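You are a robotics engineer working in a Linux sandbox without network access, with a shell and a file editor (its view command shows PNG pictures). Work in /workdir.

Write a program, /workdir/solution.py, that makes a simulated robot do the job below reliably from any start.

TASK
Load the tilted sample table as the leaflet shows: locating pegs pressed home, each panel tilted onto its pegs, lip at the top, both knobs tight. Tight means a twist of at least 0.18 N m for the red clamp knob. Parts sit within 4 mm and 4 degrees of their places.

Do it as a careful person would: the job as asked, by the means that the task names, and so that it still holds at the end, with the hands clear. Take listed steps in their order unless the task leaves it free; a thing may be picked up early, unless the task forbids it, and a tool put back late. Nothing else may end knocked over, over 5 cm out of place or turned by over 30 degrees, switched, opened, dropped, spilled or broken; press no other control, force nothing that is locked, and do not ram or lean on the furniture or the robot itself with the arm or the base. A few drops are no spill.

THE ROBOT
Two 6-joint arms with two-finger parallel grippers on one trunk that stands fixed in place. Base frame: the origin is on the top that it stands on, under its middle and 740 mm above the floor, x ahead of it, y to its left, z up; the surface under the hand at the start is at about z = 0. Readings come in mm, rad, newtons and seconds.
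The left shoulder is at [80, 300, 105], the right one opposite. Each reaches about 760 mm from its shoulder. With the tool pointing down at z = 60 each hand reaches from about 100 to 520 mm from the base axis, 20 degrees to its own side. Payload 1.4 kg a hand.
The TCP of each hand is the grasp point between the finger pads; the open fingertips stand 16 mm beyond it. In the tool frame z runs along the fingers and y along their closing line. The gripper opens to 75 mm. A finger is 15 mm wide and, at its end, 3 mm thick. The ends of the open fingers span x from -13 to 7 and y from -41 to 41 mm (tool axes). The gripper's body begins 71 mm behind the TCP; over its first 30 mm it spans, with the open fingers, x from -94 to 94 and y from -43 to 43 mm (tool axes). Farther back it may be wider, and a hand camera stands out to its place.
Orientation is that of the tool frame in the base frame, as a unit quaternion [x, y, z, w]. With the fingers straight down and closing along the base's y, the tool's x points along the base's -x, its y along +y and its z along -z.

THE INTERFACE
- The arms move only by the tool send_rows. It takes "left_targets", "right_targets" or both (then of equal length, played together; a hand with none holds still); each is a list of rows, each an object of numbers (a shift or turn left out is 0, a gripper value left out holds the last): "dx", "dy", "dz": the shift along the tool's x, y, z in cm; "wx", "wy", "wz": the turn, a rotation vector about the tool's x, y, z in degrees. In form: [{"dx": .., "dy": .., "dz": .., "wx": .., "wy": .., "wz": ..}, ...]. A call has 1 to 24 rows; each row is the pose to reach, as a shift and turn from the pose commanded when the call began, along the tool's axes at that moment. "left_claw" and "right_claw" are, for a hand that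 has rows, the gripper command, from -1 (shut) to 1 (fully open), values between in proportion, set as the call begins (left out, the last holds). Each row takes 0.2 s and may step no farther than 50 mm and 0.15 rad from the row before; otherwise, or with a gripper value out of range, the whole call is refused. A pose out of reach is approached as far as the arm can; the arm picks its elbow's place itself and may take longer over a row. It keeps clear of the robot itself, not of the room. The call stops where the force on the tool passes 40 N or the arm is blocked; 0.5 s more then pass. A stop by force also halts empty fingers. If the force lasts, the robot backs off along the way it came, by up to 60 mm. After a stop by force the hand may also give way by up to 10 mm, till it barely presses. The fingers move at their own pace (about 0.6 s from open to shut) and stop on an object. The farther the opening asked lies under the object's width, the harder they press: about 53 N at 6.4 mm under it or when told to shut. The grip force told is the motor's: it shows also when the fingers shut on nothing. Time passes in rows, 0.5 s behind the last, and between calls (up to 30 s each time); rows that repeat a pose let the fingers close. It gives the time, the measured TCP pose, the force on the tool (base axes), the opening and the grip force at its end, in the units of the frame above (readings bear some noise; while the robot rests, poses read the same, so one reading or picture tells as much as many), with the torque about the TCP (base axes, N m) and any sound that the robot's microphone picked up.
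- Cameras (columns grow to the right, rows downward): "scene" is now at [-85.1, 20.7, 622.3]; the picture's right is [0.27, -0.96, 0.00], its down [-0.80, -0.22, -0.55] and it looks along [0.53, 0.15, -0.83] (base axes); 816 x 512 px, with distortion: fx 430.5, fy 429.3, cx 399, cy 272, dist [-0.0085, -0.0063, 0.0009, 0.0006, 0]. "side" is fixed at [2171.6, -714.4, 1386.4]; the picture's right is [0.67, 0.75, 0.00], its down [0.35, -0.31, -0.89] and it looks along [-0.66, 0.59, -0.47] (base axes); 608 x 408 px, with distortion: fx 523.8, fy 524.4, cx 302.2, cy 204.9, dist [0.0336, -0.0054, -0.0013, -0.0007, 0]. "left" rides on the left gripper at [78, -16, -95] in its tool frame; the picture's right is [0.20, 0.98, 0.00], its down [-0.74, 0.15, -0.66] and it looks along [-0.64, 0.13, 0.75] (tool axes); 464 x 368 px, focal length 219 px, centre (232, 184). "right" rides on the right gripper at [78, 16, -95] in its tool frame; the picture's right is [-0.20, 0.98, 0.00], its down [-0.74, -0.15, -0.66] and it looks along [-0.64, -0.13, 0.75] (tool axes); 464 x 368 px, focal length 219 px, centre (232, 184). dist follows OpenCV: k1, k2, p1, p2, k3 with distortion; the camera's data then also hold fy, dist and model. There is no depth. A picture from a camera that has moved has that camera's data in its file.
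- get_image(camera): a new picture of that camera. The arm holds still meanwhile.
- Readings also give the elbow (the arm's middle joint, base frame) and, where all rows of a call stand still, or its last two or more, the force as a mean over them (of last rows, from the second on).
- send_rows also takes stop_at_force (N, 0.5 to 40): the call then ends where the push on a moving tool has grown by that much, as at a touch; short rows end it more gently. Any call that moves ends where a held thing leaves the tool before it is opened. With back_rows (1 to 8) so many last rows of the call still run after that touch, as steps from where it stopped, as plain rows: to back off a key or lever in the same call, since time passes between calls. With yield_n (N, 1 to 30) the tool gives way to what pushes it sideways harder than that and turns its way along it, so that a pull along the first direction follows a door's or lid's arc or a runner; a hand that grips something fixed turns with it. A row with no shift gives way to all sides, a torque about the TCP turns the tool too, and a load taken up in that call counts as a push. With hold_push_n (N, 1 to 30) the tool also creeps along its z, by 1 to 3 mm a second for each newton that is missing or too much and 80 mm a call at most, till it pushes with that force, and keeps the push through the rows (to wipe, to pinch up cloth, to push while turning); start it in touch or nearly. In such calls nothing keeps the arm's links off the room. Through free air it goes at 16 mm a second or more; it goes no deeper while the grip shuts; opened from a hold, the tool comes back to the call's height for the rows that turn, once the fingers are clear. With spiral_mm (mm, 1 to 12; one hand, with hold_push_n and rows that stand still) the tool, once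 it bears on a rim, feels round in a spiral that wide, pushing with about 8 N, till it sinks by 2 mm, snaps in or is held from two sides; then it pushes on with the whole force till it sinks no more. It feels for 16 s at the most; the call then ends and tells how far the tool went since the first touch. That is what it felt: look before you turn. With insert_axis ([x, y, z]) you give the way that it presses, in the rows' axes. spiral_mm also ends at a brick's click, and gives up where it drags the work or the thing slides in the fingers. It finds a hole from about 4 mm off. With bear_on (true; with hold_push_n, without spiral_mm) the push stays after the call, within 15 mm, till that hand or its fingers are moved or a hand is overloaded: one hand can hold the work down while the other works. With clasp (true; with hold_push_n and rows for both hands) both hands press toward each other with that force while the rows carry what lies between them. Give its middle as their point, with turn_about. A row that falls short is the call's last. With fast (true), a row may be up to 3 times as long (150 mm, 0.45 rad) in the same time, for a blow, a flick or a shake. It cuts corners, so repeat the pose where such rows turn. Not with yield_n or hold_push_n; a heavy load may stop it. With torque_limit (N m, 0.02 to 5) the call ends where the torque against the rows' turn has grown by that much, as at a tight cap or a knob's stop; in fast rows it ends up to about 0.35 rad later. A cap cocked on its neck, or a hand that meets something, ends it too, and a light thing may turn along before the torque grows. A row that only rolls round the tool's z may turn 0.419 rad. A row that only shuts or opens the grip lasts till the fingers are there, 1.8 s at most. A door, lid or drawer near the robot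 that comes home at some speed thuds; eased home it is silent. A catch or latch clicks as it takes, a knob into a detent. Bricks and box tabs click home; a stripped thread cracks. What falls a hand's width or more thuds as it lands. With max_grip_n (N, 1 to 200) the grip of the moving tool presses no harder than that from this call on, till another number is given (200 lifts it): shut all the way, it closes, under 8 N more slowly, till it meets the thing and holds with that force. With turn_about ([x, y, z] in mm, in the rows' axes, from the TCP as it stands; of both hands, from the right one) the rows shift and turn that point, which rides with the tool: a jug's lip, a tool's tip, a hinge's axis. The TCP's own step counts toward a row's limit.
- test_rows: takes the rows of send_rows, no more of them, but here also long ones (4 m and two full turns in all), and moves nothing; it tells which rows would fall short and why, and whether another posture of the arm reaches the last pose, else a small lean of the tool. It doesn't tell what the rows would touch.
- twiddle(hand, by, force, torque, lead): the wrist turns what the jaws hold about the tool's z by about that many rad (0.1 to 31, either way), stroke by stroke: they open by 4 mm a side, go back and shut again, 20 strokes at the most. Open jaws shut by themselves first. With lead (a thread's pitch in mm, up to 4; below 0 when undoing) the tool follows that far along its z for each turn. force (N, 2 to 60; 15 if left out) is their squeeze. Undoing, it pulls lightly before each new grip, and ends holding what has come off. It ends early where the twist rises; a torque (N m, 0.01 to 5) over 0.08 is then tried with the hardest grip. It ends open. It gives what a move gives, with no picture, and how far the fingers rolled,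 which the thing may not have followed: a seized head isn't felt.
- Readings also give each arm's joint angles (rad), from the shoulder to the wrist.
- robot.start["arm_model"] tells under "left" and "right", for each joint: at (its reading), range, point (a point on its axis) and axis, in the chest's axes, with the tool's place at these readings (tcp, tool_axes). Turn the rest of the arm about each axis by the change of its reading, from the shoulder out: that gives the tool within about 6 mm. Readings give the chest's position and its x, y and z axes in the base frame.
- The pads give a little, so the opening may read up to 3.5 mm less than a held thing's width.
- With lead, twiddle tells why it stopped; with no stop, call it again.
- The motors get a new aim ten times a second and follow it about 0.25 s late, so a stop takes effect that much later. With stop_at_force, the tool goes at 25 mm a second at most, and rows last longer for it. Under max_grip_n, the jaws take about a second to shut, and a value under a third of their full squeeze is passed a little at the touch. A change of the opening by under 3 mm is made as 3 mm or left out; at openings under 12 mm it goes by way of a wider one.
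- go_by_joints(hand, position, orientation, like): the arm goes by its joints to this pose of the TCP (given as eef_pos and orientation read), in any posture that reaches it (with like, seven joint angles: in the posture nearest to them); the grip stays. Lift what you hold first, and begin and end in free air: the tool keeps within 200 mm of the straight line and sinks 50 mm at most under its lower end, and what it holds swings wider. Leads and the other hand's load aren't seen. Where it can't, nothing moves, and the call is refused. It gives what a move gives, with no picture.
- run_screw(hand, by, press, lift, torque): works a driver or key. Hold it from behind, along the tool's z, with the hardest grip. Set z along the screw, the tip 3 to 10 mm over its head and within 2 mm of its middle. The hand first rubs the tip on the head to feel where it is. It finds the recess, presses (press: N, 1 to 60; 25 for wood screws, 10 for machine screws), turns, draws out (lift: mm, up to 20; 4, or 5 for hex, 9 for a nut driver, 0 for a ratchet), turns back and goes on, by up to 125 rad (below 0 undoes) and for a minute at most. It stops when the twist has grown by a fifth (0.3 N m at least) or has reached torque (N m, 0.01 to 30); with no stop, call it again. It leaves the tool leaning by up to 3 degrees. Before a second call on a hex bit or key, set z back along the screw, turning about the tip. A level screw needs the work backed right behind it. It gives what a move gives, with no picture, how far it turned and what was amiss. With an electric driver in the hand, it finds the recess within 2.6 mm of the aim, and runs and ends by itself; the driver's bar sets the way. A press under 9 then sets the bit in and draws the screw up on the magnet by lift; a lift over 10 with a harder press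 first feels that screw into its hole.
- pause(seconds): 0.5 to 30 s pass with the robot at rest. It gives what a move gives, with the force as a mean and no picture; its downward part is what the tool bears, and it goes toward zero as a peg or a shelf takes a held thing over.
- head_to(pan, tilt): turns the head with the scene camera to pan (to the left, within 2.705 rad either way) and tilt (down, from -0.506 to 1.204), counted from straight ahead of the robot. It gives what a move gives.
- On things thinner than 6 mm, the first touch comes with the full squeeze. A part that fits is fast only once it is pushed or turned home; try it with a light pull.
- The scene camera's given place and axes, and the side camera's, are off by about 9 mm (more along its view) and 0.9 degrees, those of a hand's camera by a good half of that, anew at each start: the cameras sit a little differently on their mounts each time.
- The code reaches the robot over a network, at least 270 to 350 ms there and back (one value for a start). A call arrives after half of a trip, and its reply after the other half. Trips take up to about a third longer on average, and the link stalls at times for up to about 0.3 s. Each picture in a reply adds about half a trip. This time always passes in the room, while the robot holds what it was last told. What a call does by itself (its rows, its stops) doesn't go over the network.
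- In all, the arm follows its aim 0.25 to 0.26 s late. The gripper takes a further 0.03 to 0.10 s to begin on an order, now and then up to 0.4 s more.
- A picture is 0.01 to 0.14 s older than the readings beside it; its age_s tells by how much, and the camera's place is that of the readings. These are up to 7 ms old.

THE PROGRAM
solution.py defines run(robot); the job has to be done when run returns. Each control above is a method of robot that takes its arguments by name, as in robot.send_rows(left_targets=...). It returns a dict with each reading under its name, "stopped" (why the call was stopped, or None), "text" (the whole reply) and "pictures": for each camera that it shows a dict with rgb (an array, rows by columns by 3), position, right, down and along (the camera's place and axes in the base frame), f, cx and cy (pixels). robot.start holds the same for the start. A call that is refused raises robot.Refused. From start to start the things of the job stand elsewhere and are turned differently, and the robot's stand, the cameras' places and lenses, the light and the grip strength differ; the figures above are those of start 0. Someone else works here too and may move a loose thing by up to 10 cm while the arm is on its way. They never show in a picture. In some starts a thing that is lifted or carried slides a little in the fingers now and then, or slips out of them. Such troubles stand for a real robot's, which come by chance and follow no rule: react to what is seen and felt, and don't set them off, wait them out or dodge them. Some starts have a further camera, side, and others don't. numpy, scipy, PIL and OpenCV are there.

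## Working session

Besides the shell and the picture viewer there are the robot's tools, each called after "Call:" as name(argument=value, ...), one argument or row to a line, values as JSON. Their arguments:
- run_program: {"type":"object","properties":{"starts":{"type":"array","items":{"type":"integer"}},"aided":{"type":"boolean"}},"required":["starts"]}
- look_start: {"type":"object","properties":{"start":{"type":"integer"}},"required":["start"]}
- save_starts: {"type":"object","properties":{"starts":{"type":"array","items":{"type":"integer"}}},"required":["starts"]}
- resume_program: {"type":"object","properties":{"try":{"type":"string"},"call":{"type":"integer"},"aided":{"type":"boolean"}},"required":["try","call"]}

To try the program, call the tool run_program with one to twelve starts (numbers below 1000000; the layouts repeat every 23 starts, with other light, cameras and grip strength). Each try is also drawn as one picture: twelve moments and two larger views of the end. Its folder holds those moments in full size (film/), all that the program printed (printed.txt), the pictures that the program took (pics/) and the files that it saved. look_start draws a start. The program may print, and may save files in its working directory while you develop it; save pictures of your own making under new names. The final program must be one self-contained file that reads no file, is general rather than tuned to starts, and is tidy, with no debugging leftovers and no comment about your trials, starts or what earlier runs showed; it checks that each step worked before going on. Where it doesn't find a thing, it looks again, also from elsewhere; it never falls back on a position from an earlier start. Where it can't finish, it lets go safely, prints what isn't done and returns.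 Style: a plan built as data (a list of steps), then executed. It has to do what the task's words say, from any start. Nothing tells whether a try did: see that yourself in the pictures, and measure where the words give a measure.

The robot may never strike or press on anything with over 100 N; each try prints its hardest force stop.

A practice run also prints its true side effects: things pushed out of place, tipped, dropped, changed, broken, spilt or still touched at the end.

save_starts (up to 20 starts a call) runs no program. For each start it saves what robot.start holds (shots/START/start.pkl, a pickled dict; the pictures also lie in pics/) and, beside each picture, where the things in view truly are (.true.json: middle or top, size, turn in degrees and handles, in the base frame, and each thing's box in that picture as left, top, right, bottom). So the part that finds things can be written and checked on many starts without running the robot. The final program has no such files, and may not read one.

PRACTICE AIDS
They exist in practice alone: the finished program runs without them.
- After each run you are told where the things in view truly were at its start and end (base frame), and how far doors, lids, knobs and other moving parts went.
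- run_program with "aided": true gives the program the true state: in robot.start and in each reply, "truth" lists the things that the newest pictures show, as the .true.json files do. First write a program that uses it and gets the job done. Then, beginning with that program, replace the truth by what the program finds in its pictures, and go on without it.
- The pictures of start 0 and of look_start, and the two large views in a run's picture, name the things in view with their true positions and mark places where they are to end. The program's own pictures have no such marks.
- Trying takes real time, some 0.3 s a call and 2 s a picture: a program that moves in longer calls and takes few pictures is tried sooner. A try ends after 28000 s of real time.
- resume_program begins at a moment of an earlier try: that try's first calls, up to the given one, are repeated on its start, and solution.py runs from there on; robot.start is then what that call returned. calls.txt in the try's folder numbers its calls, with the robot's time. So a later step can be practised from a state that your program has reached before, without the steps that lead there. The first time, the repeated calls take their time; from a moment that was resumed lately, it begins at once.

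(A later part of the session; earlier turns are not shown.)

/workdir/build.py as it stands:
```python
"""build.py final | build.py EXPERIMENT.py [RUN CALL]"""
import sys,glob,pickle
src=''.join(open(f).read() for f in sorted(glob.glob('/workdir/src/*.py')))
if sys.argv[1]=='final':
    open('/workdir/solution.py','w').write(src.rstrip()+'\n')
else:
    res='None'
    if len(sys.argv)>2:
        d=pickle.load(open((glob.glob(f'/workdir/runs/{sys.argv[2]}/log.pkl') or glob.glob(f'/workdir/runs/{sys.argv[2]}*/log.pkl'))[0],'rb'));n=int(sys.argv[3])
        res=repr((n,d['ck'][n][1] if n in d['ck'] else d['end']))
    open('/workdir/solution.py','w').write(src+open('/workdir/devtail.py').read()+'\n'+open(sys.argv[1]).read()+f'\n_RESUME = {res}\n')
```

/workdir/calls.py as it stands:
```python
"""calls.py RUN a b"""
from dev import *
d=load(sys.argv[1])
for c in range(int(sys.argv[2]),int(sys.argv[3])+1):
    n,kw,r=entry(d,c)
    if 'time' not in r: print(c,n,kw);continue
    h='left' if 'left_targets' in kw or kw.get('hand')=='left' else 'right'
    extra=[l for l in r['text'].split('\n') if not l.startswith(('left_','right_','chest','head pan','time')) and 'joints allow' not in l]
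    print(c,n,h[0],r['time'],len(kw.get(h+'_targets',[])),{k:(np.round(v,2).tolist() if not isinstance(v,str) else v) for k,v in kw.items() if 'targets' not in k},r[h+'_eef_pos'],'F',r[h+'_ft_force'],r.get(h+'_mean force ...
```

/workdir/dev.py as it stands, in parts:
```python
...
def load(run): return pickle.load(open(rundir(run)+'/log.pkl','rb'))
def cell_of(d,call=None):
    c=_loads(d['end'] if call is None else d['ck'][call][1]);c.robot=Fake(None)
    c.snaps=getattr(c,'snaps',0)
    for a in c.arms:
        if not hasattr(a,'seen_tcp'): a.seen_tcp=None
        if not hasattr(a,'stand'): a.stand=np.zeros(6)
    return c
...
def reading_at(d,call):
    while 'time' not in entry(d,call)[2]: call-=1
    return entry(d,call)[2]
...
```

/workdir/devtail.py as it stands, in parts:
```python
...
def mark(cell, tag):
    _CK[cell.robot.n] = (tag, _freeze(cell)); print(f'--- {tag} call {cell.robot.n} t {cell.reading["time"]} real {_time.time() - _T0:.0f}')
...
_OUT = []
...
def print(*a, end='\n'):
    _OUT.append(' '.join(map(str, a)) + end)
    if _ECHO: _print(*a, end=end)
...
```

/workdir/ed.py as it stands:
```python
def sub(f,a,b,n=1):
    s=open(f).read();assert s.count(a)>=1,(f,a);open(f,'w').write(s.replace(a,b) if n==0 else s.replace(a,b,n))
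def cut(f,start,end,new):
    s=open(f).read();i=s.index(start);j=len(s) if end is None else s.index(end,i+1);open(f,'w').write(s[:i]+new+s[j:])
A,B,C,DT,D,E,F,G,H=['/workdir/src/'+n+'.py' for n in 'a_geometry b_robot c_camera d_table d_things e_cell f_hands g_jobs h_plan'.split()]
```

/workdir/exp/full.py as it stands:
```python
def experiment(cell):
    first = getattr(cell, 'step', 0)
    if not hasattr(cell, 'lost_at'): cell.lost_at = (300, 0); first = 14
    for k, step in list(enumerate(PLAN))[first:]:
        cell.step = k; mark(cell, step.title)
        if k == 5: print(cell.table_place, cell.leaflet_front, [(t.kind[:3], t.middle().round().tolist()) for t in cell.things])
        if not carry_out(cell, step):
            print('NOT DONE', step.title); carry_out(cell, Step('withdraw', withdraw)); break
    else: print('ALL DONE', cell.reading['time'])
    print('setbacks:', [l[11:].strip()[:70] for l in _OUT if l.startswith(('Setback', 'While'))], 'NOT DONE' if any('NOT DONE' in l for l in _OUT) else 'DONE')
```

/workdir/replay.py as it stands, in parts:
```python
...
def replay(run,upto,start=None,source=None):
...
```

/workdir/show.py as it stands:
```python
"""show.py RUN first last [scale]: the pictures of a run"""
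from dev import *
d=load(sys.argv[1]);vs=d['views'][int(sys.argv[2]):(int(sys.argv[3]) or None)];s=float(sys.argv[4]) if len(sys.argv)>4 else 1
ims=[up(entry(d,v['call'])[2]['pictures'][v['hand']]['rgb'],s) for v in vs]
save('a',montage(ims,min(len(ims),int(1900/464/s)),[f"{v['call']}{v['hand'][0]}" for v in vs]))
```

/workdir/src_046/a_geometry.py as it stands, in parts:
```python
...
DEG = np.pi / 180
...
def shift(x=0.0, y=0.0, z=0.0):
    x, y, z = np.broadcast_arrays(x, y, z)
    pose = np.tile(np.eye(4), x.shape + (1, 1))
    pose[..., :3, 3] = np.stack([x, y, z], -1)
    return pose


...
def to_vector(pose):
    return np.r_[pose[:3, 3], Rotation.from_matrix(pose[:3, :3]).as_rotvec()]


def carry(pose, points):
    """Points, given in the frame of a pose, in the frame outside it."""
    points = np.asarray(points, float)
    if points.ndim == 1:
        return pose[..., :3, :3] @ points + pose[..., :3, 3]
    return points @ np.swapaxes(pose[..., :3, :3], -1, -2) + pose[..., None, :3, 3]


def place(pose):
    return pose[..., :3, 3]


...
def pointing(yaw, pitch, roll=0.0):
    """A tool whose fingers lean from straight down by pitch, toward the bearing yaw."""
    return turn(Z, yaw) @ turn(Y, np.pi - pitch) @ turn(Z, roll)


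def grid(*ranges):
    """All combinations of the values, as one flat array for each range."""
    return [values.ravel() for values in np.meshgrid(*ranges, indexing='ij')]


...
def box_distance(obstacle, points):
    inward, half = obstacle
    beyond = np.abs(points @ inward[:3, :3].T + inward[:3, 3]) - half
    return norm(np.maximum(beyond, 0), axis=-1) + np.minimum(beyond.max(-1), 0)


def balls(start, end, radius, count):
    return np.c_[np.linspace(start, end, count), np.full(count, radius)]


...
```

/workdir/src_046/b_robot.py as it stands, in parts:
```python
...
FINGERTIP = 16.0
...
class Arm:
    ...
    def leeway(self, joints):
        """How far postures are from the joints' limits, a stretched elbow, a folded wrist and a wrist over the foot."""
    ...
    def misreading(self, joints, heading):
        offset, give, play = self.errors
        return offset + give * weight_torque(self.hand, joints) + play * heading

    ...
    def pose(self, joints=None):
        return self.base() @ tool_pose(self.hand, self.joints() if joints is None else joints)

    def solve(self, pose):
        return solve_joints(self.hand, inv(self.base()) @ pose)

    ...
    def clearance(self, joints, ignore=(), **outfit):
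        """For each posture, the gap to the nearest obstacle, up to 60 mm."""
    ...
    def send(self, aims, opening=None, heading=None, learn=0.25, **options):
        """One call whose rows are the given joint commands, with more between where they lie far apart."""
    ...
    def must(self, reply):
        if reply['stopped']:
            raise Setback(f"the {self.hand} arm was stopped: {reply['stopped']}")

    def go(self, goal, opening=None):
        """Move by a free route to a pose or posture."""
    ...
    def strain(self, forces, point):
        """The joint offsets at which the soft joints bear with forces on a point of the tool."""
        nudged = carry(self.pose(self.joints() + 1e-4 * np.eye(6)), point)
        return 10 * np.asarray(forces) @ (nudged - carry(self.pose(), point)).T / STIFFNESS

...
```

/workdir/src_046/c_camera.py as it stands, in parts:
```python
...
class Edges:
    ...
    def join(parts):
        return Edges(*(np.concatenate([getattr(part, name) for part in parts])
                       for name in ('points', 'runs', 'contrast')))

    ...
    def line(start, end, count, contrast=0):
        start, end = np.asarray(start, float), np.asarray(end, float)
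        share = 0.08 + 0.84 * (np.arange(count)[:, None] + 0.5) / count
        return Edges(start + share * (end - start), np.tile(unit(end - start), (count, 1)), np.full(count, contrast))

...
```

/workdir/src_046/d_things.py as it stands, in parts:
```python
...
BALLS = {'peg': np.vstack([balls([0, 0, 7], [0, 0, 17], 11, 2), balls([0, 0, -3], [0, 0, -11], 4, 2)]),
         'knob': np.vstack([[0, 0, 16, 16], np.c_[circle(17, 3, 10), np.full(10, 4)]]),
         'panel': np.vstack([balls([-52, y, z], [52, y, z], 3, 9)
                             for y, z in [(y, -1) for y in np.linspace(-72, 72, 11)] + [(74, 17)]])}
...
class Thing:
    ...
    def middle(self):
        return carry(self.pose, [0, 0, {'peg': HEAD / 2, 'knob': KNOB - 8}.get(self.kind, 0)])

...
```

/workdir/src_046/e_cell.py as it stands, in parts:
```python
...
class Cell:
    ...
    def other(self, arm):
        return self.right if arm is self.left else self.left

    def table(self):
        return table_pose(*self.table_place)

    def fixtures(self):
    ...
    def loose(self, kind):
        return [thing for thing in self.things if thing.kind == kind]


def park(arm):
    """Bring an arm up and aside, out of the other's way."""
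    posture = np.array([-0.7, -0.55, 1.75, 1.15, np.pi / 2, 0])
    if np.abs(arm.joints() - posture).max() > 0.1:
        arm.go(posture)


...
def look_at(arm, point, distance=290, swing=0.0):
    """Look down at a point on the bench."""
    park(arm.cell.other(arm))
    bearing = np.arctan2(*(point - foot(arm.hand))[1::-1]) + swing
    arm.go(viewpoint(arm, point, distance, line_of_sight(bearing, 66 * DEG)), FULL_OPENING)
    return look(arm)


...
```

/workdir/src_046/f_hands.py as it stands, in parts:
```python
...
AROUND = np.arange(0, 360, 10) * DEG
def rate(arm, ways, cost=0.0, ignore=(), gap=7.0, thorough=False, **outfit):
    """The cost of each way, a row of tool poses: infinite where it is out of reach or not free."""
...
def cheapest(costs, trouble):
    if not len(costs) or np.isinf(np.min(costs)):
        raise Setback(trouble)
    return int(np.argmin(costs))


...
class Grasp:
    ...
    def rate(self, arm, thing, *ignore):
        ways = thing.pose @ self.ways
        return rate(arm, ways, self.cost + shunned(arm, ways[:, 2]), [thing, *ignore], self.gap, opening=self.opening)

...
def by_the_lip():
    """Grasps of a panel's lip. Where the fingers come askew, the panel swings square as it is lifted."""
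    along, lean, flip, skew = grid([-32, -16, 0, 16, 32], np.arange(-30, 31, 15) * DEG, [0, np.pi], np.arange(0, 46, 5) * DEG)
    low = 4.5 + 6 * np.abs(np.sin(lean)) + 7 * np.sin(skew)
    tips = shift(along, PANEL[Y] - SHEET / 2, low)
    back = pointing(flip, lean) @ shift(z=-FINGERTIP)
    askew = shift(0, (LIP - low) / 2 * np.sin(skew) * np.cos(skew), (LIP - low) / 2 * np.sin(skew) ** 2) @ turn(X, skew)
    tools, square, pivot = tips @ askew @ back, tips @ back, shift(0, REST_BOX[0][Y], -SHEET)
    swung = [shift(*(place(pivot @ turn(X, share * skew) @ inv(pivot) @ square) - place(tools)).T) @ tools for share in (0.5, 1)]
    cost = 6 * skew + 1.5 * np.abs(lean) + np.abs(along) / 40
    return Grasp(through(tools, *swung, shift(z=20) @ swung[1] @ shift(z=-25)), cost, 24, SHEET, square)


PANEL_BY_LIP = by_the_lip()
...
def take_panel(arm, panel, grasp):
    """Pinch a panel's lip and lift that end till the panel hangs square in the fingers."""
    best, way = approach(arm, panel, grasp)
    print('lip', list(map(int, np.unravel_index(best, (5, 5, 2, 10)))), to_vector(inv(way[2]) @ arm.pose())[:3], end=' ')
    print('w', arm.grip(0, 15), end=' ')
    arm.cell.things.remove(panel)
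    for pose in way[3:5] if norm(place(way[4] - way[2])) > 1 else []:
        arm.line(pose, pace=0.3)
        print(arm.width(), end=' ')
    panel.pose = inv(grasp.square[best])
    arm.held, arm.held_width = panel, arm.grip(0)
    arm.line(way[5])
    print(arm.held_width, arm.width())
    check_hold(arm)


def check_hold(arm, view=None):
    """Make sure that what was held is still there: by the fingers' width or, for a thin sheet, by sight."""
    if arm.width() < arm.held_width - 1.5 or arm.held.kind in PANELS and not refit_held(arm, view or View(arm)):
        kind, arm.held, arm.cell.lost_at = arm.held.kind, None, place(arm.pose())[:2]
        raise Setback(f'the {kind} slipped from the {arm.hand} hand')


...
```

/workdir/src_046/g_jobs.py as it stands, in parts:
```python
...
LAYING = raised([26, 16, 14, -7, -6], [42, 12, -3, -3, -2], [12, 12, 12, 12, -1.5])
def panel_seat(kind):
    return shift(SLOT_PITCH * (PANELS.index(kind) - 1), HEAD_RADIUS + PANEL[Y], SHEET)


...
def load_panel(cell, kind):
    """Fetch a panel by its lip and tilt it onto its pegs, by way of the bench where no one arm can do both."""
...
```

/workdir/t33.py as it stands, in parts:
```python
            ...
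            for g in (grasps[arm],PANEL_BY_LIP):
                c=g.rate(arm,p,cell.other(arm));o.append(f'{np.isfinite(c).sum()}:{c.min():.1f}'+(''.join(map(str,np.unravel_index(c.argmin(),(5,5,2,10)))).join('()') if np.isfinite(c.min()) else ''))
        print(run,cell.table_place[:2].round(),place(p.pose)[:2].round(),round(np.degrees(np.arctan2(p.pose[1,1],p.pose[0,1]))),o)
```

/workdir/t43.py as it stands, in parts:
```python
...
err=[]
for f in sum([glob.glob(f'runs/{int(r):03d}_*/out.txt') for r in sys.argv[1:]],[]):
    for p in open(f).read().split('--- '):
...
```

```bash
cd /workdir && export OMP_NUM_THREADS=1 && grep -o 'Setback in "[^"]*": [^.]*\.' runs/04*/out.txt | sed 's/runs\///; s/\/out.txt//' | sed 's/press peg [0-9] home/peg/' | awk -F: '{k=$2":"$3; c[k]++; if(!(k SUBSEP $1 in s)){s[k,$1]=1; r[k]=r[k]" "substr($1,2,2)"_"substr($1,10)}} END{for(k in c) print c[k],k,r[k]}' | sort -rn | cut -c1-220; ls -d runs/04* | wc -l
cat > t53.py <<'E'
from dev import *
for run,k in (('46_48',364),('46_62',257),('44_25',None),('40_2',None)):
    d=load(run)
    k=k or [c for c,(t,_) in d['ck'].items() if 'black' in t][0]
    cell=cell_of(d,k);kind='black'
    for a in cell.arms: a.mishaps=[]
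    ways = (cell.table() @ panel_seat(kind) @ np.array([*LAYING[:2], np.eye(4)]))[None] @ PANEL_BY_LIP.square[:, None]
    grasps = {arm: replace(PANEL_BY_LIP, cost=rate(arm, ways, PANEL_BY_LIP.cost, [cell.other(arm)], 5, True, opening=24)) for arm in cell.arms}
    p=cell.loose(kind)[0];p0=p.pose;arm=cell.right
    for pull in (0,20,30,40,50):
        p.pose=p0@shift(y=-pull);o=[]
        for g in (grasps[arm],PANEL_BY_LIP):
            c=g.rate(arm,p,cell.other(arm));o.append(f'{np.isfinite(c).sum()}:{c.min():.1f}'+(''.join(map(str,np.unravel_index(c.argmin(),(5,5,2,10)))).join('()') if np.isfinite(c.min()) else ''))
        print(run,pull,place(p.pose)[:2].round(),o,'gap to table',round(min(box_distance(ob,carry(p.pose,p.balls()[:,:3]*0+BALLS['panel'][:,:3])).min() for n,ob in cell.fixtures())))
E
python3 t53.py
```

```text
40 Setback in "look over the loaded table": no free posture for the left arm.  45_38 45_41 45_44 45_50 45_55
32 Setback in "peg": no free spot for the peg.  41_10 41_11 41_14 41_5 41_6 41_7 41_8 41_9
20 Setback in "peg": the peg is not where it was seen.  40_1 41_12 41_22 41_4 41_6 41_8 43_13 43_20 43_27 43_31
13 Setback in "peg": no peg can be taken.  40_2 41_9 45_43
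12 Setback in "peg": the fingers were held up on their way in.  41_1 41_22 43_27
11 Setback in "tilt the black panel onto its pegs": no black is to be found.  46_48 46_62
11 Setback in "peg": the right arm was stopped  43_18 43_31 46_77
9 Setback in "peg": the right hand cannot get at the peg.  40_1 41_12 41_4 43_31 44_35
8 Setback in "start the right knob": no knob can be taken.  43_35
5 Setback in "tilt the black panel onto its pegs": the black slipped from the right hand.  46_48 46_62
5 Setback in "peg": the peg does not lie as it was seen.  44_28 45_43 46_53 46_59 46_77
4 Setback in "peg": the peg does not keep still.  41_1 41_22
4 Setback in "peg": the left hand cannot get at the peg.  41_8 43_35 44_26 44_35
3 Setback in "start the right knob": the knob is not where it was seen.  43_17 43_24 43_32
3 Setback in "start the right knob": the knob does not lie as it was seen.  44_33 44_35
3 Setback in "start the left knob": the fingers were held up on their way in.  41_11
3 Setback in "start the left knob": the fingers missed the knob.  43_29 44_30 45_38
3 Setback in "peg": the peg does not show in the other hand.  41_14 41_4
2 Setback in "tilt the black panel onto its pegs": the right hand cannot get at the black.  43_24 46_47
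2 Setback in "tilt the black panel onto its pegs": the black panel does not go into its slot.  43_15 43_20
2 Setback in "start the left knob": the knob does not lie as it was seen.  44_30 45_38
2 Setback in "peg": peg 6 did not go home.  41_4 41_8
2 Setback in "peg": no room to hand the peg over.  44_26 46_62
1 Setback in "tilt the black panel onto its pegs": the black is not where it was seen.  43_18
1 Setback in "tighten the right knob": the fingers missed the knob.  46_52
1 Setback in "start the right knob": the right hand cannot get at the knob.  41_11
1 Setback in "start the right knob": the knob slipped from the right hand.  43_32
1 Setback in "start the right knob": no free spot for the knob.  41_11
1 Setback in "start the left knob": the knob is not where it was seen.  43_29
1 Setback in "peg": the left arm was stopped  44_28
1 Setback in "peg": the fingers missed the peg.  41_6
1 Setback in "peg": row 1 steps farther than a row can; nothing moved.  40_1
1 Setback in "peg": peg 4 did not go home.  43_27
1 Setback in "peg": peg 3 did not go home.  44_34
64
46_48 0 [608. -66.] ['14:6.2(2418)', '28:5.1(2108)'] gap to table 21
46_48 20 [588. -66.] ['13:6.2(2417)', '26:5.1(2107)'] gap to table 20
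46_48 30 [578. -66.] ['12:6.1(2416)', '25:4.7(2106)'] gap to table 20
46_48 40 [568. -66.] ['11:6.0(3416)', '26:4.5(2106)'] gap to table 20
46_48 50 [558. -65.] ['8:6.1(3415)', '25:4.3(2005)'] gap to table 20
46_62 0 [ 636. -136.] ['11:6.4(2319)', '20:5.1(2218)'] gap to table 32
46_62 20 [ 617. -143.] ['15:6.4(2318)', '18:5.2(2208)'] gap to table 33
46_62 30 [ 607. -146.] ['21:6.1(2317)', '17:5.0(2307)'] gap to table 32
46_62 40 [ 598. -150.] ['23:5.9(2317)', '14:4.7(2207)'] gap to table 32
46_62 50 [ 589. -153.] ['25:5.9(2317)', '11:4.8(2306)'] gap to table 32
44_25 0 [610. -66.] ['11:6.2(2418)', '28:5.1(2108)'] gap to table 23
44_25 20 [590. -65.] ['12:6.2(2417)', '26:5.1(2107)'] gap to table 21
44_25 30 [580. -65.] ['12:6.1(2416)', '28:4.7(2106)'] gap to table 21
44_25 40 [570. -65.] ['10:6.0(3416)', '26:4.5(2005)'] gap to table 21
44_25 50 [560. -65.] ['9:6.0(3415)', '25:4.3(2005)'] gap to table 21
40_2 0 [607. -65.] ['13:6.2(2418)', '28:5.1(2108)'] gap to table 23
40_2 20 [587. -65.] ['8:6.2(2417)', '26:5.1(2107)'] gap to table 23
40_2 30 [577. -65.] ['9:6.4(3416)', '28:4.9(2006)'] gap to table 23
40_2 40 [567. -65.] ['5:5.9(2416)', '25:4.5(2106)'] gap to table 23
40_2 50 [557. -65.] ['3:6.6(4416)', '22:4.4(2005)'] gap to table 23
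```

```bash
cd /workdir && export OMP_NUM_THREADS=1 && python3 - <<'E'
from ed import *
sub(F,"""    along, lean, flip, skew = grid([-32, -16, 0, 16, 32], np.arange(-30, 31, 15) * DEG, [0, np.pi], np.arange(0, 46, 5) * DEG)""",
"""    along, lean, flip, skew = grid([-32, -16, 0, 16, 32], np.arange(-30, 31, 15) * DEG, [0, np.pi], np.arange(0, 36, 5) * DEG)""")
sub(F,"(5, 5, 2, 10)","(5, 5, 2, 8)")
sub(F,"""def check_hold(arm""",'''def slide_nearer(arm, panel, length):
    """Slide a panel along its rest, away from its lip, with the tips of the shut fingers pressed on its sheet."""
    yaw, lean, roll = grid(AROUND[::2], np.arange(0, 61, 10) * DEG, AROUND[::9])
    tools = (pointing(yaw, lean, roll) @ shift(z=-FINGERTIP))[:, None]
    stroke = shift(0, 12 - np.linspace(0, length, 5), 3)
    ways = panel.pose @ np.array([shift(z=40) @ stroke[0], *stroke, shift(z=40) @ stroke[-1]]) @ tools
    way = ways[cheapest(rate(arm, ways, 2 * lean, [panel], opening=0), f'the {panel.kind} panel is out of reach')]
    arm.go(way[0], 0)
    arm.must(arm.line(way[1], pace=0.3))
    postures = np.repeat(arm.solve(way[1:-1]), [4, 2, 2, 2, 4], 0)
    postures -= arm.misreading(postures, arm.heading)
    arm.send(postures + arm.strain(np.outer([2, *[5] * 11, 2, 0], [0, 0, -1]), [0, 0, FINGERTIP]), learn=0)
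    arm.line(way[-1], learn=0)


def check_hold(arm''')
open('exp/drag.py','w').write('''
def experiment(cell):
    arm=cell.right;panel=cell.loose('black')[0]
    park(cell.left)
    look_at(arm,panel.middle(),220);p0=panel.pose
    print('start',to_vector(p0))
    for k in range(2):
        done=-carry(inv(p0),place(panel.pose))[Y]
        if 52-done<6: break
        slide_nearer(arm,panel,52-done)
        look_at(arm,panel.middle(),220)
        print('moved',to_vector(inv(p0)@panel.pose)*[1,1,1,57,57,57],panel in cell.things)
    mark(cell,'slid')
    load_panel(cell,'black')
    _OUT.append(''.join(_OUT)[:900])
_TAIL=1000
''')
E
python3 build.py exp/drag.py 046_start62 257 && cat > t54.py <<'E'
from dev import *
import dev
for run,k in (('46_48',364),('46_62',257)):
    d=load(run);cell=cell_of(d,k);cell.reading=reading_at(d,k);arm=cell.right;panel=cell.loose('black')[0]
    yaw, lean, roll = grid(AROUND[::2], np.arange(0, 61, 10) * DEG, AROUND[::9])
    tools = (pointing(yaw, lean, roll) @ shift(z=-FINGERTIP))[:, None]
    stroke = shift(0, 12 - np.linspace(0, 52, 5), 3)
    ways = panel.pose @ np.array([shift(z=40) @ stroke[0], *stroke, shift(z=40) @ stroke[-1]]) @ tools
    c=rate(arm, ways, 2 * lean, [panel,cell.left], opening=0);b=c.argmin();print(np.isfinite(c).sum(),c[b],np.degrees([yaw[b],lean[b],roll[b]]),arm.solve(ways[b]).round(2),d['ck'][k][0])
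E
python3 t54.py
```

```text
5 3.2487046654700347 [140.  60.  90.] [[ 0.17  0.8   1.36  0.05  0.98  1.19]
 [ 0.17  0.87  1.41 -0.07  0.98  1.19]
 [ 0.18  0.82  1.5  -0.11  0.98  1.2 ]
 [ 0.18  0.78  1.58 -0.15  0.99  1.2 ]
 [ 0.19  0.74  1.66 -0.19  0.99  1.21]
 [ 0.19  0.7   1.73 -0.23  1.    1.21]
 [ 0.19  0.62  1.68 -0.1   0.99  1.21]] tilt the black panel onto its pegs
8 2.876355595741482 [120.  50.  90.] [[0.06 0.92 0.97 0.59 0.97 0.96]
 [0.06 0.95 1.08 0.45 0.97 0.96]
 [0.05 0.89 1.19 0.41 0.96 0.96]
 [0.04 0.84 1.28 0.37 0.96 0.95]
 [0.04 0.79 1.37 0.33 0.95 0.94]
 [0.03 0.74 1.45 0.31 0.95 0.93]
 [0.03 0.69 1.37 0.44 0.95 0.93]] tilt the black panel onto its pegs
```

```bash
cd /workdir && export OMP_NUM_THREADS=1 && cat >> t54.py <<'E'
    room=arm.leeway(arm.solve(ways)).min(-1)
    c=rate(arm, ways, 2 * lean, [panel,cell.left], thorough=True, opening=0)
    for b in np.argsort(lean+(room<.035)*9,kind='stable')[:14]:
        print(np.degrees([yaw[b],lean[b],roll[b]]),room[b].round(2),c[b].round(2),arm.clearance(arm.solve(ways[b]),[panel,cell.left],opening=0,snug=8).round())
    print(cell.rests['black'][:3,3],panel.pose[:3,3])
E
python3 t54.py
```

```text
5 3.2487046654700347 [140.  60.  90.] [[ 0.17  0.8   1.36  0.05  0.98  1.19]
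 [ 0.17  0.87  1.41 -0.07  0.98  1.19]
 [ 0.18  0.82  1.5  -0.11  0.98  1.2 ]
 [ 0.18  0.78  1.58 -0.15  0.99  1.2 ]
 [ 0.19  0.74  1.66 -0.19  0.99  1.21]
 [ 0.19  0.7   1.73 -0.23  1.    1.21]
 [ 0.19  0.62  1.68 -0.1   0.99  1.21]] tilt the black panel onto its pegs
[100.  30.  90.] 0.26 inf [ 30.  12.  10.   3.  -6. -15. -21.]
[120.  30. 270.] 0.22 inf [-11. -10. -13. -15. -21. -27. -20.]
[140.  30. 270.] 0.05 inf [ 20.   3.  -7. -11. -11. -13. -20.]
[100.  40.   0.] 0.14 inf [17.  8.  1. -3. -5. -5. -2.]
[100.  40.  90.] 0.32 inf [ 12.   1.  -9. -18. -18. -18. -30.]
[100.  40. 270.] 0.47 inf [-25. -40. -44. -39. -35. -28. -34.]
[120.  40.   0.] 0.18 3.57 [36. 10. 10. 10. 10. 10.  8.]
[120.  40.  90.] 0.57 inf [ -7. -23. -27. -27. -27. -28. -17.]
[120.  40. 270.] 0.43 inf [ -8.  -4. -12. -18. -27. -27. -21.]
[140.  40.  90.] 0.14 inf [-5. 10.  8.  0. -6. -9. -4.]
[140.  40. 270.] 0.08 inf [ 15.   6.   2.  -2. -11. -15. -16.]
[80. 50.  0.] 0.39 inf [-24. -37. -40. -40. -32. -29. -29.]
[ 80.  50. 270.] 0.38 inf [-42. -29. -40. -50. -46. -37. -44.]
[100.  50.   0.] 0.63 inf [10. -1. -1. -3. -8. -9. -2.]
[608.17 -66.14  29.03] [608.17 -66.14  29.03]
8 2.876355595741482 [120.  50.  90.] [[0.06 0.92 0.97 0.59 0.97 0.96]
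 [0.06 0.95 1.08 0.45 0.97 0.96]
 [0.05 0.89 1.19 0.41 0.96 0.96]
 [0.04 0.84 1.28 0.37 0.96 0.95]
 [0.04 0.79 1.37 0.33 0.95 0.94]
 [0.03 0.74 1.45 0.31 0.95 0.93]
 [0.03 0.69 1.37 0.44 0.95 0.93]] tilt the black panel onto its pegs
[60. 30. 90.] 0.15 2.95 [36. 12. 12. 12. 12.  9. 22.]
[80. 30. 90.] 0.32 inf [ 36.  12.  12.   5.  -4. -13.  -6.]
[ 80.  30. 270.] 0.18 inf [  9.  -7. -14. -15. -12.  -7.  -6.]
[100.  30. 270.] 0.25 inf [13. 12. 12.  8.  3.  5.  3.]
[60. 40.  0.] 0.1 inf [-4.  4.  3.  5.  4.  6. -2.]
[60. 40. 90.] 0.17 inf [ 29.  11.  11.  10.  -0. -12.   4.]
[ 60.  40. 270.] 0.31 inf [ -6. -20. -29. -38. -47. -42. -32.]
[80. 40.  0.] 0.3 2.89 [36. 10. 10. 10. 10. 10. 36.]
[80. 40. 90.] 0.51 inf [ 24.   6.  -5. -16. -23. -18. -19.]
[ 80.  40. 270.] 0.6 inf [-10. -19. -17. -12. -17. -19.  -4.]
[100.  40.   0.] 0.25 2.95 [36. 10. 10. 10. 10. 10. 36.]
[100.  40.  90.] 0.54 inf [ 5. -3. -0.  4.  6.  2. -4.]
[100.  40. 270.] 0.26 inf [14. 11. 10.  7.  9.  8.  3.]
[40. 50.  0.] 0.16 inf [ -0. -11. -23. -35. -40. -36. -31.]
[ 635.54 -135.51   30.53] [ 635.54 -135.51   30.53]
```

```bash
cd /workdir && export OMP_NUM_THREADS=1 && python3 - <<'E'
from ed import *
sub(F,"grid(AROUND[::2], np.arange(0, 61, 10) * DEG, AROUND[::9])","grid(AROUND, np.arange(0, 51, 5) * DEG, np.array([-120, -90, -60, 60, 90, 120]) * DEG)")
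sub('t54.py',"grid(AROUND[::2], np.arange(0, 61, 10) * DEG, AROUND[::9])","grid(AROUND, np.arange(0, 51, 5) * DEG, np.array([-120, -90, -60, 60, 90, 120]) * DEG)")
sub('t54.py',"np.argsort(lean+(room<.035)*9,kind='stable')[:14]","np.argsort(c)[:5]")
E
python3 t54.py && python3 build.py exp/drag.py 046_start62 257
```

```text
5 3.0278596380737746 [150.  50.  90.] [[0.17 1.02 0.79 0.67 0.94 0.94]
 [0.17 1.04 0.92 0.52 0.94 0.94]
 [0.17 0.97 1.05 0.46 0.94 0.94]
 [0.18 0.91 1.17 0.4  0.94 0.95]
 [0.18 0.85 1.27 0.35 0.95 0.95]
 [0.19 0.8  1.37 0.3  0.95 0.95]
 [0.19 0.75 1.29 0.43 0.95 0.95]] tilt the black panel onto its pegs
[150.  50.  90.] 0.25 3.03 [27. 11. 11. 11. 11. 11. 26.]
[140.  45.  60.] 0.22 3.16 [28. 10. 10. 10. 10. 10. 25.]
[140.  50.  60.] 0.45 3.22 [34.  9.  9.  9.  9.  9. 28.]
[150.  50. 120.] 0.46 3.3 [23.  9.  9.  9.  9.  9. 14.]
[150.  50.  60.] 0.11 3.77 [38.  9.  9.  9.  9.  9. 38.]
[608.17 -66.14  29.03] [608.17 -66.14  29.03]
42 2.3087286120317727 [ 90.  25. 120.] [[0.19 0.94 0.74 1.05 1.49 1.94]
 [0.19 0.92 0.93 0.87 1.49 1.94]
 [0.19 0.85 1.06 0.82 1.49 1.94]
 [0.18 0.79 1.17 0.77 1.49 1.93]
 [0.18 0.73 1.27 0.73 1.49 1.93]
 [0.17 0.68 1.36 0.69 1.48 1.92]
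 [0.17 0.66 1.24 0.84 1.48 1.92]] tilt the black panel onto its pegs
[ 90.  25. 120.] 0.17 2.31 [36. 11. 11. 11. 11. 11. 36.]
[100.  30. 120.] 0.33 2.32 [36. 11. 11. 11. 11. 11. 20.]
[110.  35. 120.] 0.36 2.56 [36. 10. 10. 10. 10. 10. 14.]
[ 90.  30. 120.] 0.16 2.56 [36. 11. 11. 11. 11. 11. 27.]
[100.  35. 120.] 0.34 2.56 [36. 10. 10. 10. 10. 10. 13.]
[ 635.54 -135.51   30.53] [ 635.54 -135.51   30.53]
```

Call:
resume_program(
  try="046_start62",
  call=257,
)

```text
start 62: the program ran to its end; ended at 651 s after 49 calls; force stops 0; side effects: none; picture: runs/047_start62/film.png
truly, at the start (base frame, mm): silver sample panel middle [224.0, 361.0, 41.0], turned -90.0 degrees; gold sample panel middle [430.0, 427.0, 41.0], turned -93.0 degrees; black sample panel middle [624.0, -140.0, 41.0], turned -69.0 degrees; white locating peg middle [195.0, -38.0, 25.0], turned -126.0 degrees; white locating peg middle [456.0, -205.0, 10.0], turned 153.0 degrees; white locating peg middle [164.0, -80.0, 25.0], turned -126.0 degrees; white locating peg middle [208.0, -112.0, 25.0], turned -126.0 degrees; white locating peg middle [298.0, -257.0, 10.0], turned 53.0 degrees; white locating peg middle [178.0, -154.0, 25.0], turned -126.0 degrees; red clamp knob middle [354.0, -387.0, 13.0], turned -23.0 degrees; red clamp knob middle [529.0, -306.0, 13.0], turned 0.0 degrees; panel rest middle [430.0, 427.0, 15.0], turned -93.0 degrees; panel rest middle [224.0, 361.0, 15.0], turned -90.0 degrees; panel rest middle [624.0, -140.0, 15.0], turned -69.0 degrees; peg block middle [186.0, -96.0, 10.0], turned -126.0 degrees; batch tag carton middle [750.0, -535.0, 45.0], turned -101.0 degrees
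truly, at the end (base frame, mm): silver sample panel middle [224.0, 361.0, 41.0], turned -90.0 degrees; gold sample panel middle [432.0, 228.0, 133.0], turned -90.0 degrees; black sample panel middle [432.0, 102.0, 133.0], turned -90.0 degrees; white locating peg middle [378.0, 69.0, 67.0], turned -108.0 degrees; white locating peg middle [379.0, 195.0, 67.0], turned -104.0 degrees; white locating peg middle [379.0, 5.0, 67.0], turned -159.0 degrees; white locating peg middle [378.0, -57.0, 67.0], turned -125.0 degrees; white locating peg middle [379.0, 257.0, 67.0], turned -31.0 degrees; white locating peg middle [378.0, 131.0, 67.0], turned 157.0 degrees; red clamp knob middle [354.0, -387.0, 13.0], turned -23.0 degrees; red clamp knob middle [529.0, -306.0, 13.0], turned 0.0 degrees; panel rest middle [224.0, 361.0, 15.0], turned -90.0 degrees; panel rest middle [430.0, 427.0, 15.0], turned -93.0 degrees; panel rest middle [604.0, -146.0, 15.0], turned -70.0 degrees; peg block middle [186.0, -96.0, 10.0], turned -126.0 degrees
start [ 635.44 -135.89   30.49    0.01    0.01   -1.21]
moved [ -3.14 -40.39   0.51   0.14   0.23  -0.24] True
moved [ -3.2  -41.05   0.5   -0.07   0.11  -0.14] True
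--- slid call 272 t 581.7 real 505
lip [3, 3, 1, 7] [0.94 0.62 0.66] w 8.2 4.7 1.6 1.2 1.2
SLIP? 1.0 held 233 0.7 [ 1.1  0.2 -1.4 -0.1 -0.2 -0.2] SLIP? 1.01 held 210 0.63 [ 0.2 -0.1 -2.3 -0.  -1.8  0.1] table 61 0.85 [-2.2 -0.1 -1.3] [ 0.3 20.8 38.4 11.5 -0.5  0.7] [-2.  12.4  7.4 12.1  0.   0.5] SLIP? 1.0 held 229 0.69 [-0.3  0.  -0.1 -0.6  0.4 -0. ] table 60 0.87 [-1.2 -0.2 -0.6] flat [-2.9 -0.1 -0.3 -1.3  0.5 -0.5]
table 74 0.76 [ 0.1  0.8 -1. ] final 298 0.79 [-2.3 -0.5 -1.  -0.9 -0.1  0.1]

calls 306 pictures 9 cpu 12.3
```

```bash
cd /workdir && export OMP_NUM_THREADS=1 && python3 show.py 47_62 0 6 1.3 && python3 calls.py 47_62 258 272 | cut -c1-200
```

```text
258 send_rows l 550.3 21 {} [231.9, 436.3, 270.7] F [1.3, -1.4, -2.4]  w 74.5 []
259 send_rows r 554.5 16 {'right_claw': 1.0} [574.0, -191.6, 122.1] F [-6.7, 0.6, -1.8]  w 74.9 []
260 get_image {'camera': 'right'}
261 send_rows r 558.1 5 {'right_claw': -1.0} [627.5, -136.4, 89.9] F [-16.4, -2.4, -3.9]  w 0.0 []
262 send_rows r 560.1 6 {} [626.1, -135.9, 46.1] F [-10.7, -2.2, 0.2]  w 0.0 []
263 send_rows r 563.8 14 {} [585.5, -150.6, 46.4] F [2.1, 0.6, -1.3]  w 0.0 []
264 send_rows r 565.5 5 {} [578.6, -156.3, 81.6] F [0.5, -0.2, -2.4]  w 0.0 []
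265 send_rows r 567.3 4 {'right_claw': 1.0} [574.5, -194.4, 115.4] F [-6.4, 1.4, -3.6]  w 74.9 []
266 get_image {'camera': 'right'}
267 send_rows r 571.2 6 {'right_claw': -1.0} [590.2, -145.6, 92.7] F [-4.4, -1.1, -0.4]  w 0.0 []
268 send_rows r 573.3 6 {} [590.2, -143.6, 51.8] F [0.7, -0.7, 1.6]  w 0.0 []
269 send_rows r 577.1 14 {} [584.3, -145.3, 46.6] F [13.5, 3.6, 1.0]  w 0.0 []
270 send_rows r 578.9 5 {} [580.0, -151.2, 87.1] F [-1.3, 0.2, -2.2]  w 0.0 []
271 send_rows r 581.7 9 {'right_claw': 1.0} [538.5, -207.4, 115.8] F [6.5, 1.2, 2.9]  w 74.9 []
272 get_image {'camera': 'right'}
```

View /workdir/v/a.png

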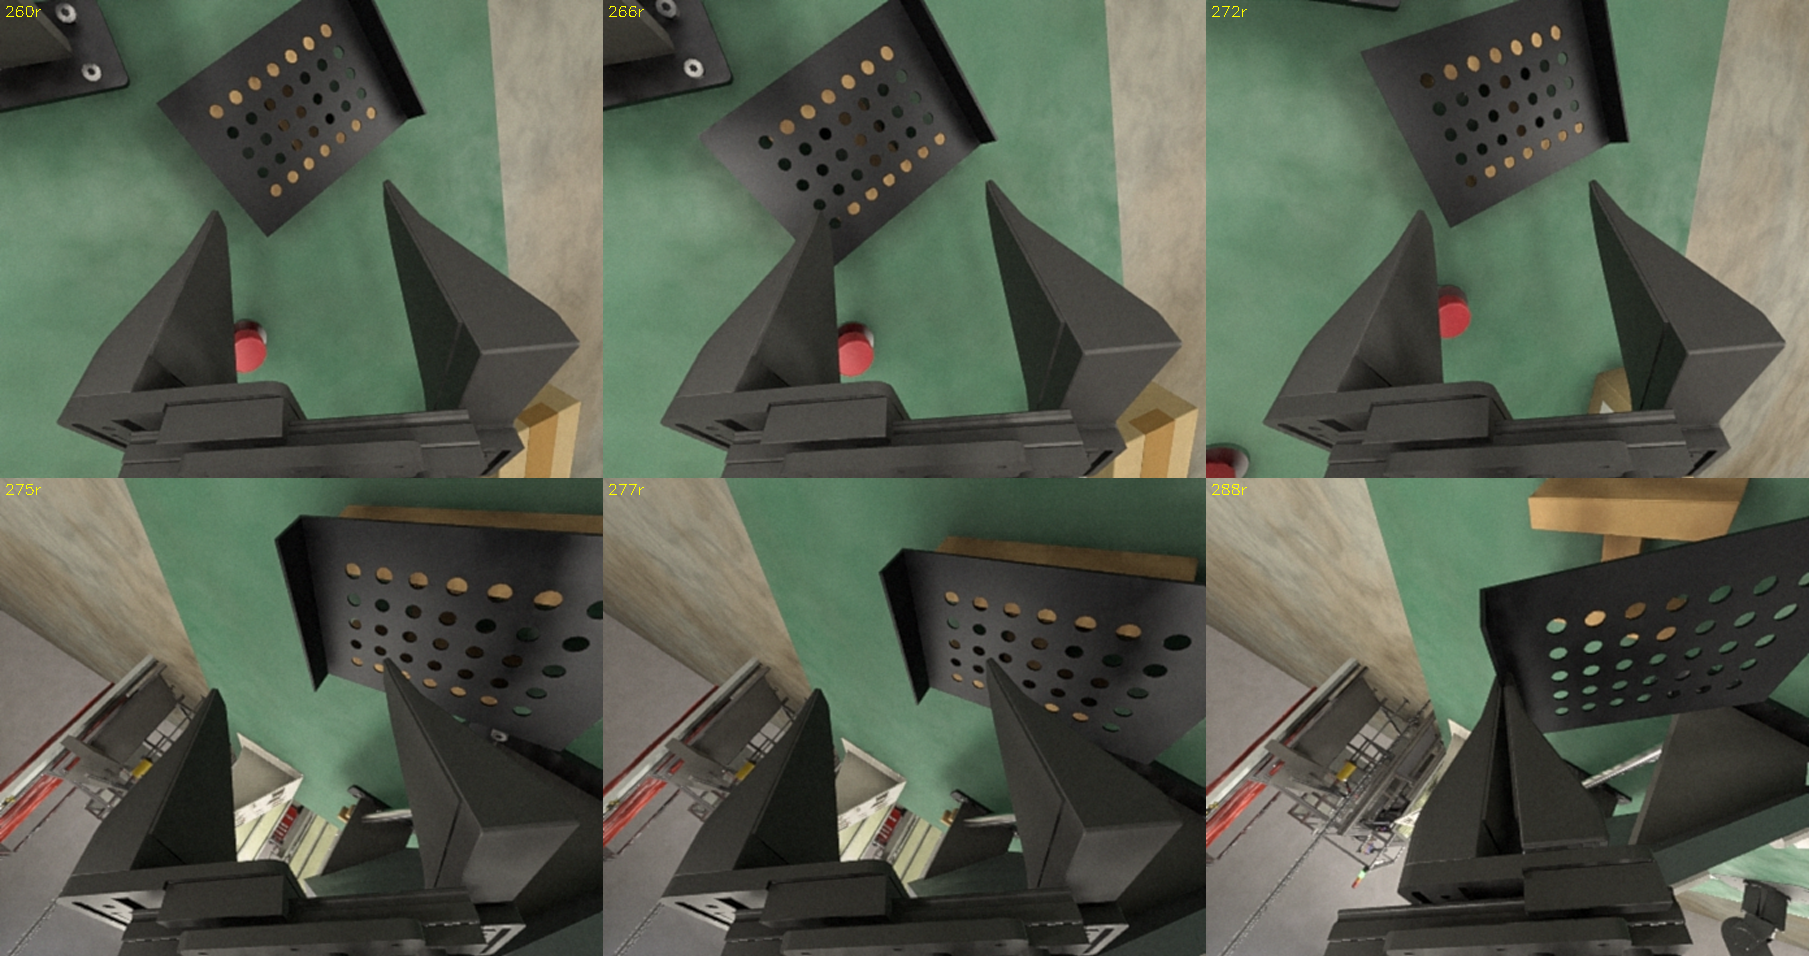

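```bash
cd /workdir && export OMP_NUM_THREADS=1 && grep -h "^lip" runs/04*/out.txt | sed 's/.*\] w //' | awk '{print $1}' | sort -n | head -12 | tr '\n' ' '; echo; cat > t55.py <<'E'
import cProfile,pstats,sys,pickle,glob
from replay import *
run=sys.argv[1]
a=run.split('_');d=pickle.load(open(f'runs/{int(a[0]):03d}_start{a[1]}/log.pkl','rb'))
ks=sorted(d['ck']);print([(k,d['ck'][k][0][:14]) for k in ks])
p=cProfile.Profile();p.enable();replay(run,int(sys.argv[3]),start=int(sys.argv[2]));p.disable()
pstats.Stats(p).sort_stats('cumtime').print_stats(28)
E
grep -- "^---" runs/046_start51/out.txt | cut -c1-80
```

```text
0.0 0.0 0.0 0.0 1.6 1.6 1.6 1.6 1.6 1.6 1.6 1.7 
--- study the table with the left hand call 0 t 0.0 real 0
--- survey the left of the bench call 19 t 36.9 real 60
--- study the table with the right hand call 29 t 60.8 real 103
--- survey the right of the bench call 48 t 107.3 real 166
--- find all parts call 65 t 156.2 real 249
--- press peg 6 home call 65 t 156.2 real 249
--- press peg 5 home call 81 t 189.6 real 293
--- press peg 4 home call 100 t 226.4 real 348
--- press peg 3 home call 161 t 338.9 real 499
--- press peg 2 home call 210 t 445.6 real 622
--- press peg 1 home call 245 t 519.1 real 690
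--- tilt the gold panel onto its pegs call 303 t 645.0 real 817
--- tilt the black panel onto its pegs call 332 t 695.4 real 882
--- tilt the silver panel onto its pegs call 362 t 758.1 real 973
--- start the left knob call 389 t 811.0 real 1049
--- start the right knob call 493 t 1068.2 real 1381
--- look over the loaded table call 601 t 1367.8 real 2889
```

```bash
cd /workdir && export OMP_NUM_THREADS=1 && python3 t55.py 46_51 0 600 2>&1 | cut -c1-150 | tail -42; tail -2 runs/046_start51/printed.txt | cut -c1-200;  tail -1 runs/044_start30/printed.txt runs/045_start38/printed.txt runs/046_start*/printed.txt| grep cpu
```

```text
[(0, 'study the tabl'), (19, 'survey the lef'), (29, 'study the tabl'), (48, 'survey the rig'), (65, 'press peg 6 ho'), (81, 'press peg 5 ho'), (100, 
         42751235 function calls (42731051 primitive calls) in 82.108 seconds

   Ordered by: cumulative time
   List reduced from 2600 to 28 due to restriction <28>

   ncalls  tottime  percall  cumtime  percall filename:lineno(function)
        1    0.003    0.003   82.121   82.121 /workdir/replay.py:4(replay)
        1    0.000    0.000   81.557   81.557 prog:2183(experiment)
       18    0.000    0.000   81.538    4.530 prog:2081(carry_out)
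       33    0.003    0.000   38.686    1.172 prog:1264(look)
       33    0.003    0.000   37.147    1.126 prog:1130(find_things)
        6    0.000    0.000   30.043    5.007 prog:1808(set_peg)
        6    0.002    0.000   26.634    4.439 prog:1788(fetch_peg)
       78    0.002    0.000   23.078    0.296 prog:983(find_panel)
      205    0.481    0.002   22.662    0.111 prog:932(spot_slab)
       15    0.001    0.000   20.088    1.339 prog:1483(approach)
        2    0.000    0.000   18.645    9.322 prog:1307(survey)
       13    0.000    0.000   18.645    1.434 prog:1295(look_at)
      175    0.044    0.000   18.302    0.105 prog:974(panel_guesses)
     5904   17.680    0.003   17.680    0.003 {filter2D}
     2045    1.312    0.001   17.563    0.009 prog:609(fit)
       12    0.001    0.000   15.650    1.304 prog:1505(take)
        4    0.120    0.030   14.981    3.745 prog:1556(put_down)
      884    1.215    0.001   14.579    0.016 prog:297(clearance)
        2    0.005    0.003   12.979    6.490 prog:1242(study_table)
   572413   12.940    0.000   12.940    0.000 {method 'reduce' of 'numpy.ufunc' objects}
    50983    3.491    0.000   12.416    0.000 prog:103(box_distance)
        3    0.000    0.000   11.059    3.686 prog:1887(load_panel)
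2922/2918    0.005    0.000    9.941    0.003 {built-in method builtins.max}
    41066    1.219    0.000    9.674    0.000 prog:151(links)
      153    0.208    0.001    9.234    0.060 prog:1355(rate)
       19    0.001    0.000    9.209    0.485 prog:774(calibrate)



calls 603 pictures 81 cpu 180.8tail: option used in invalid context -- 1
```

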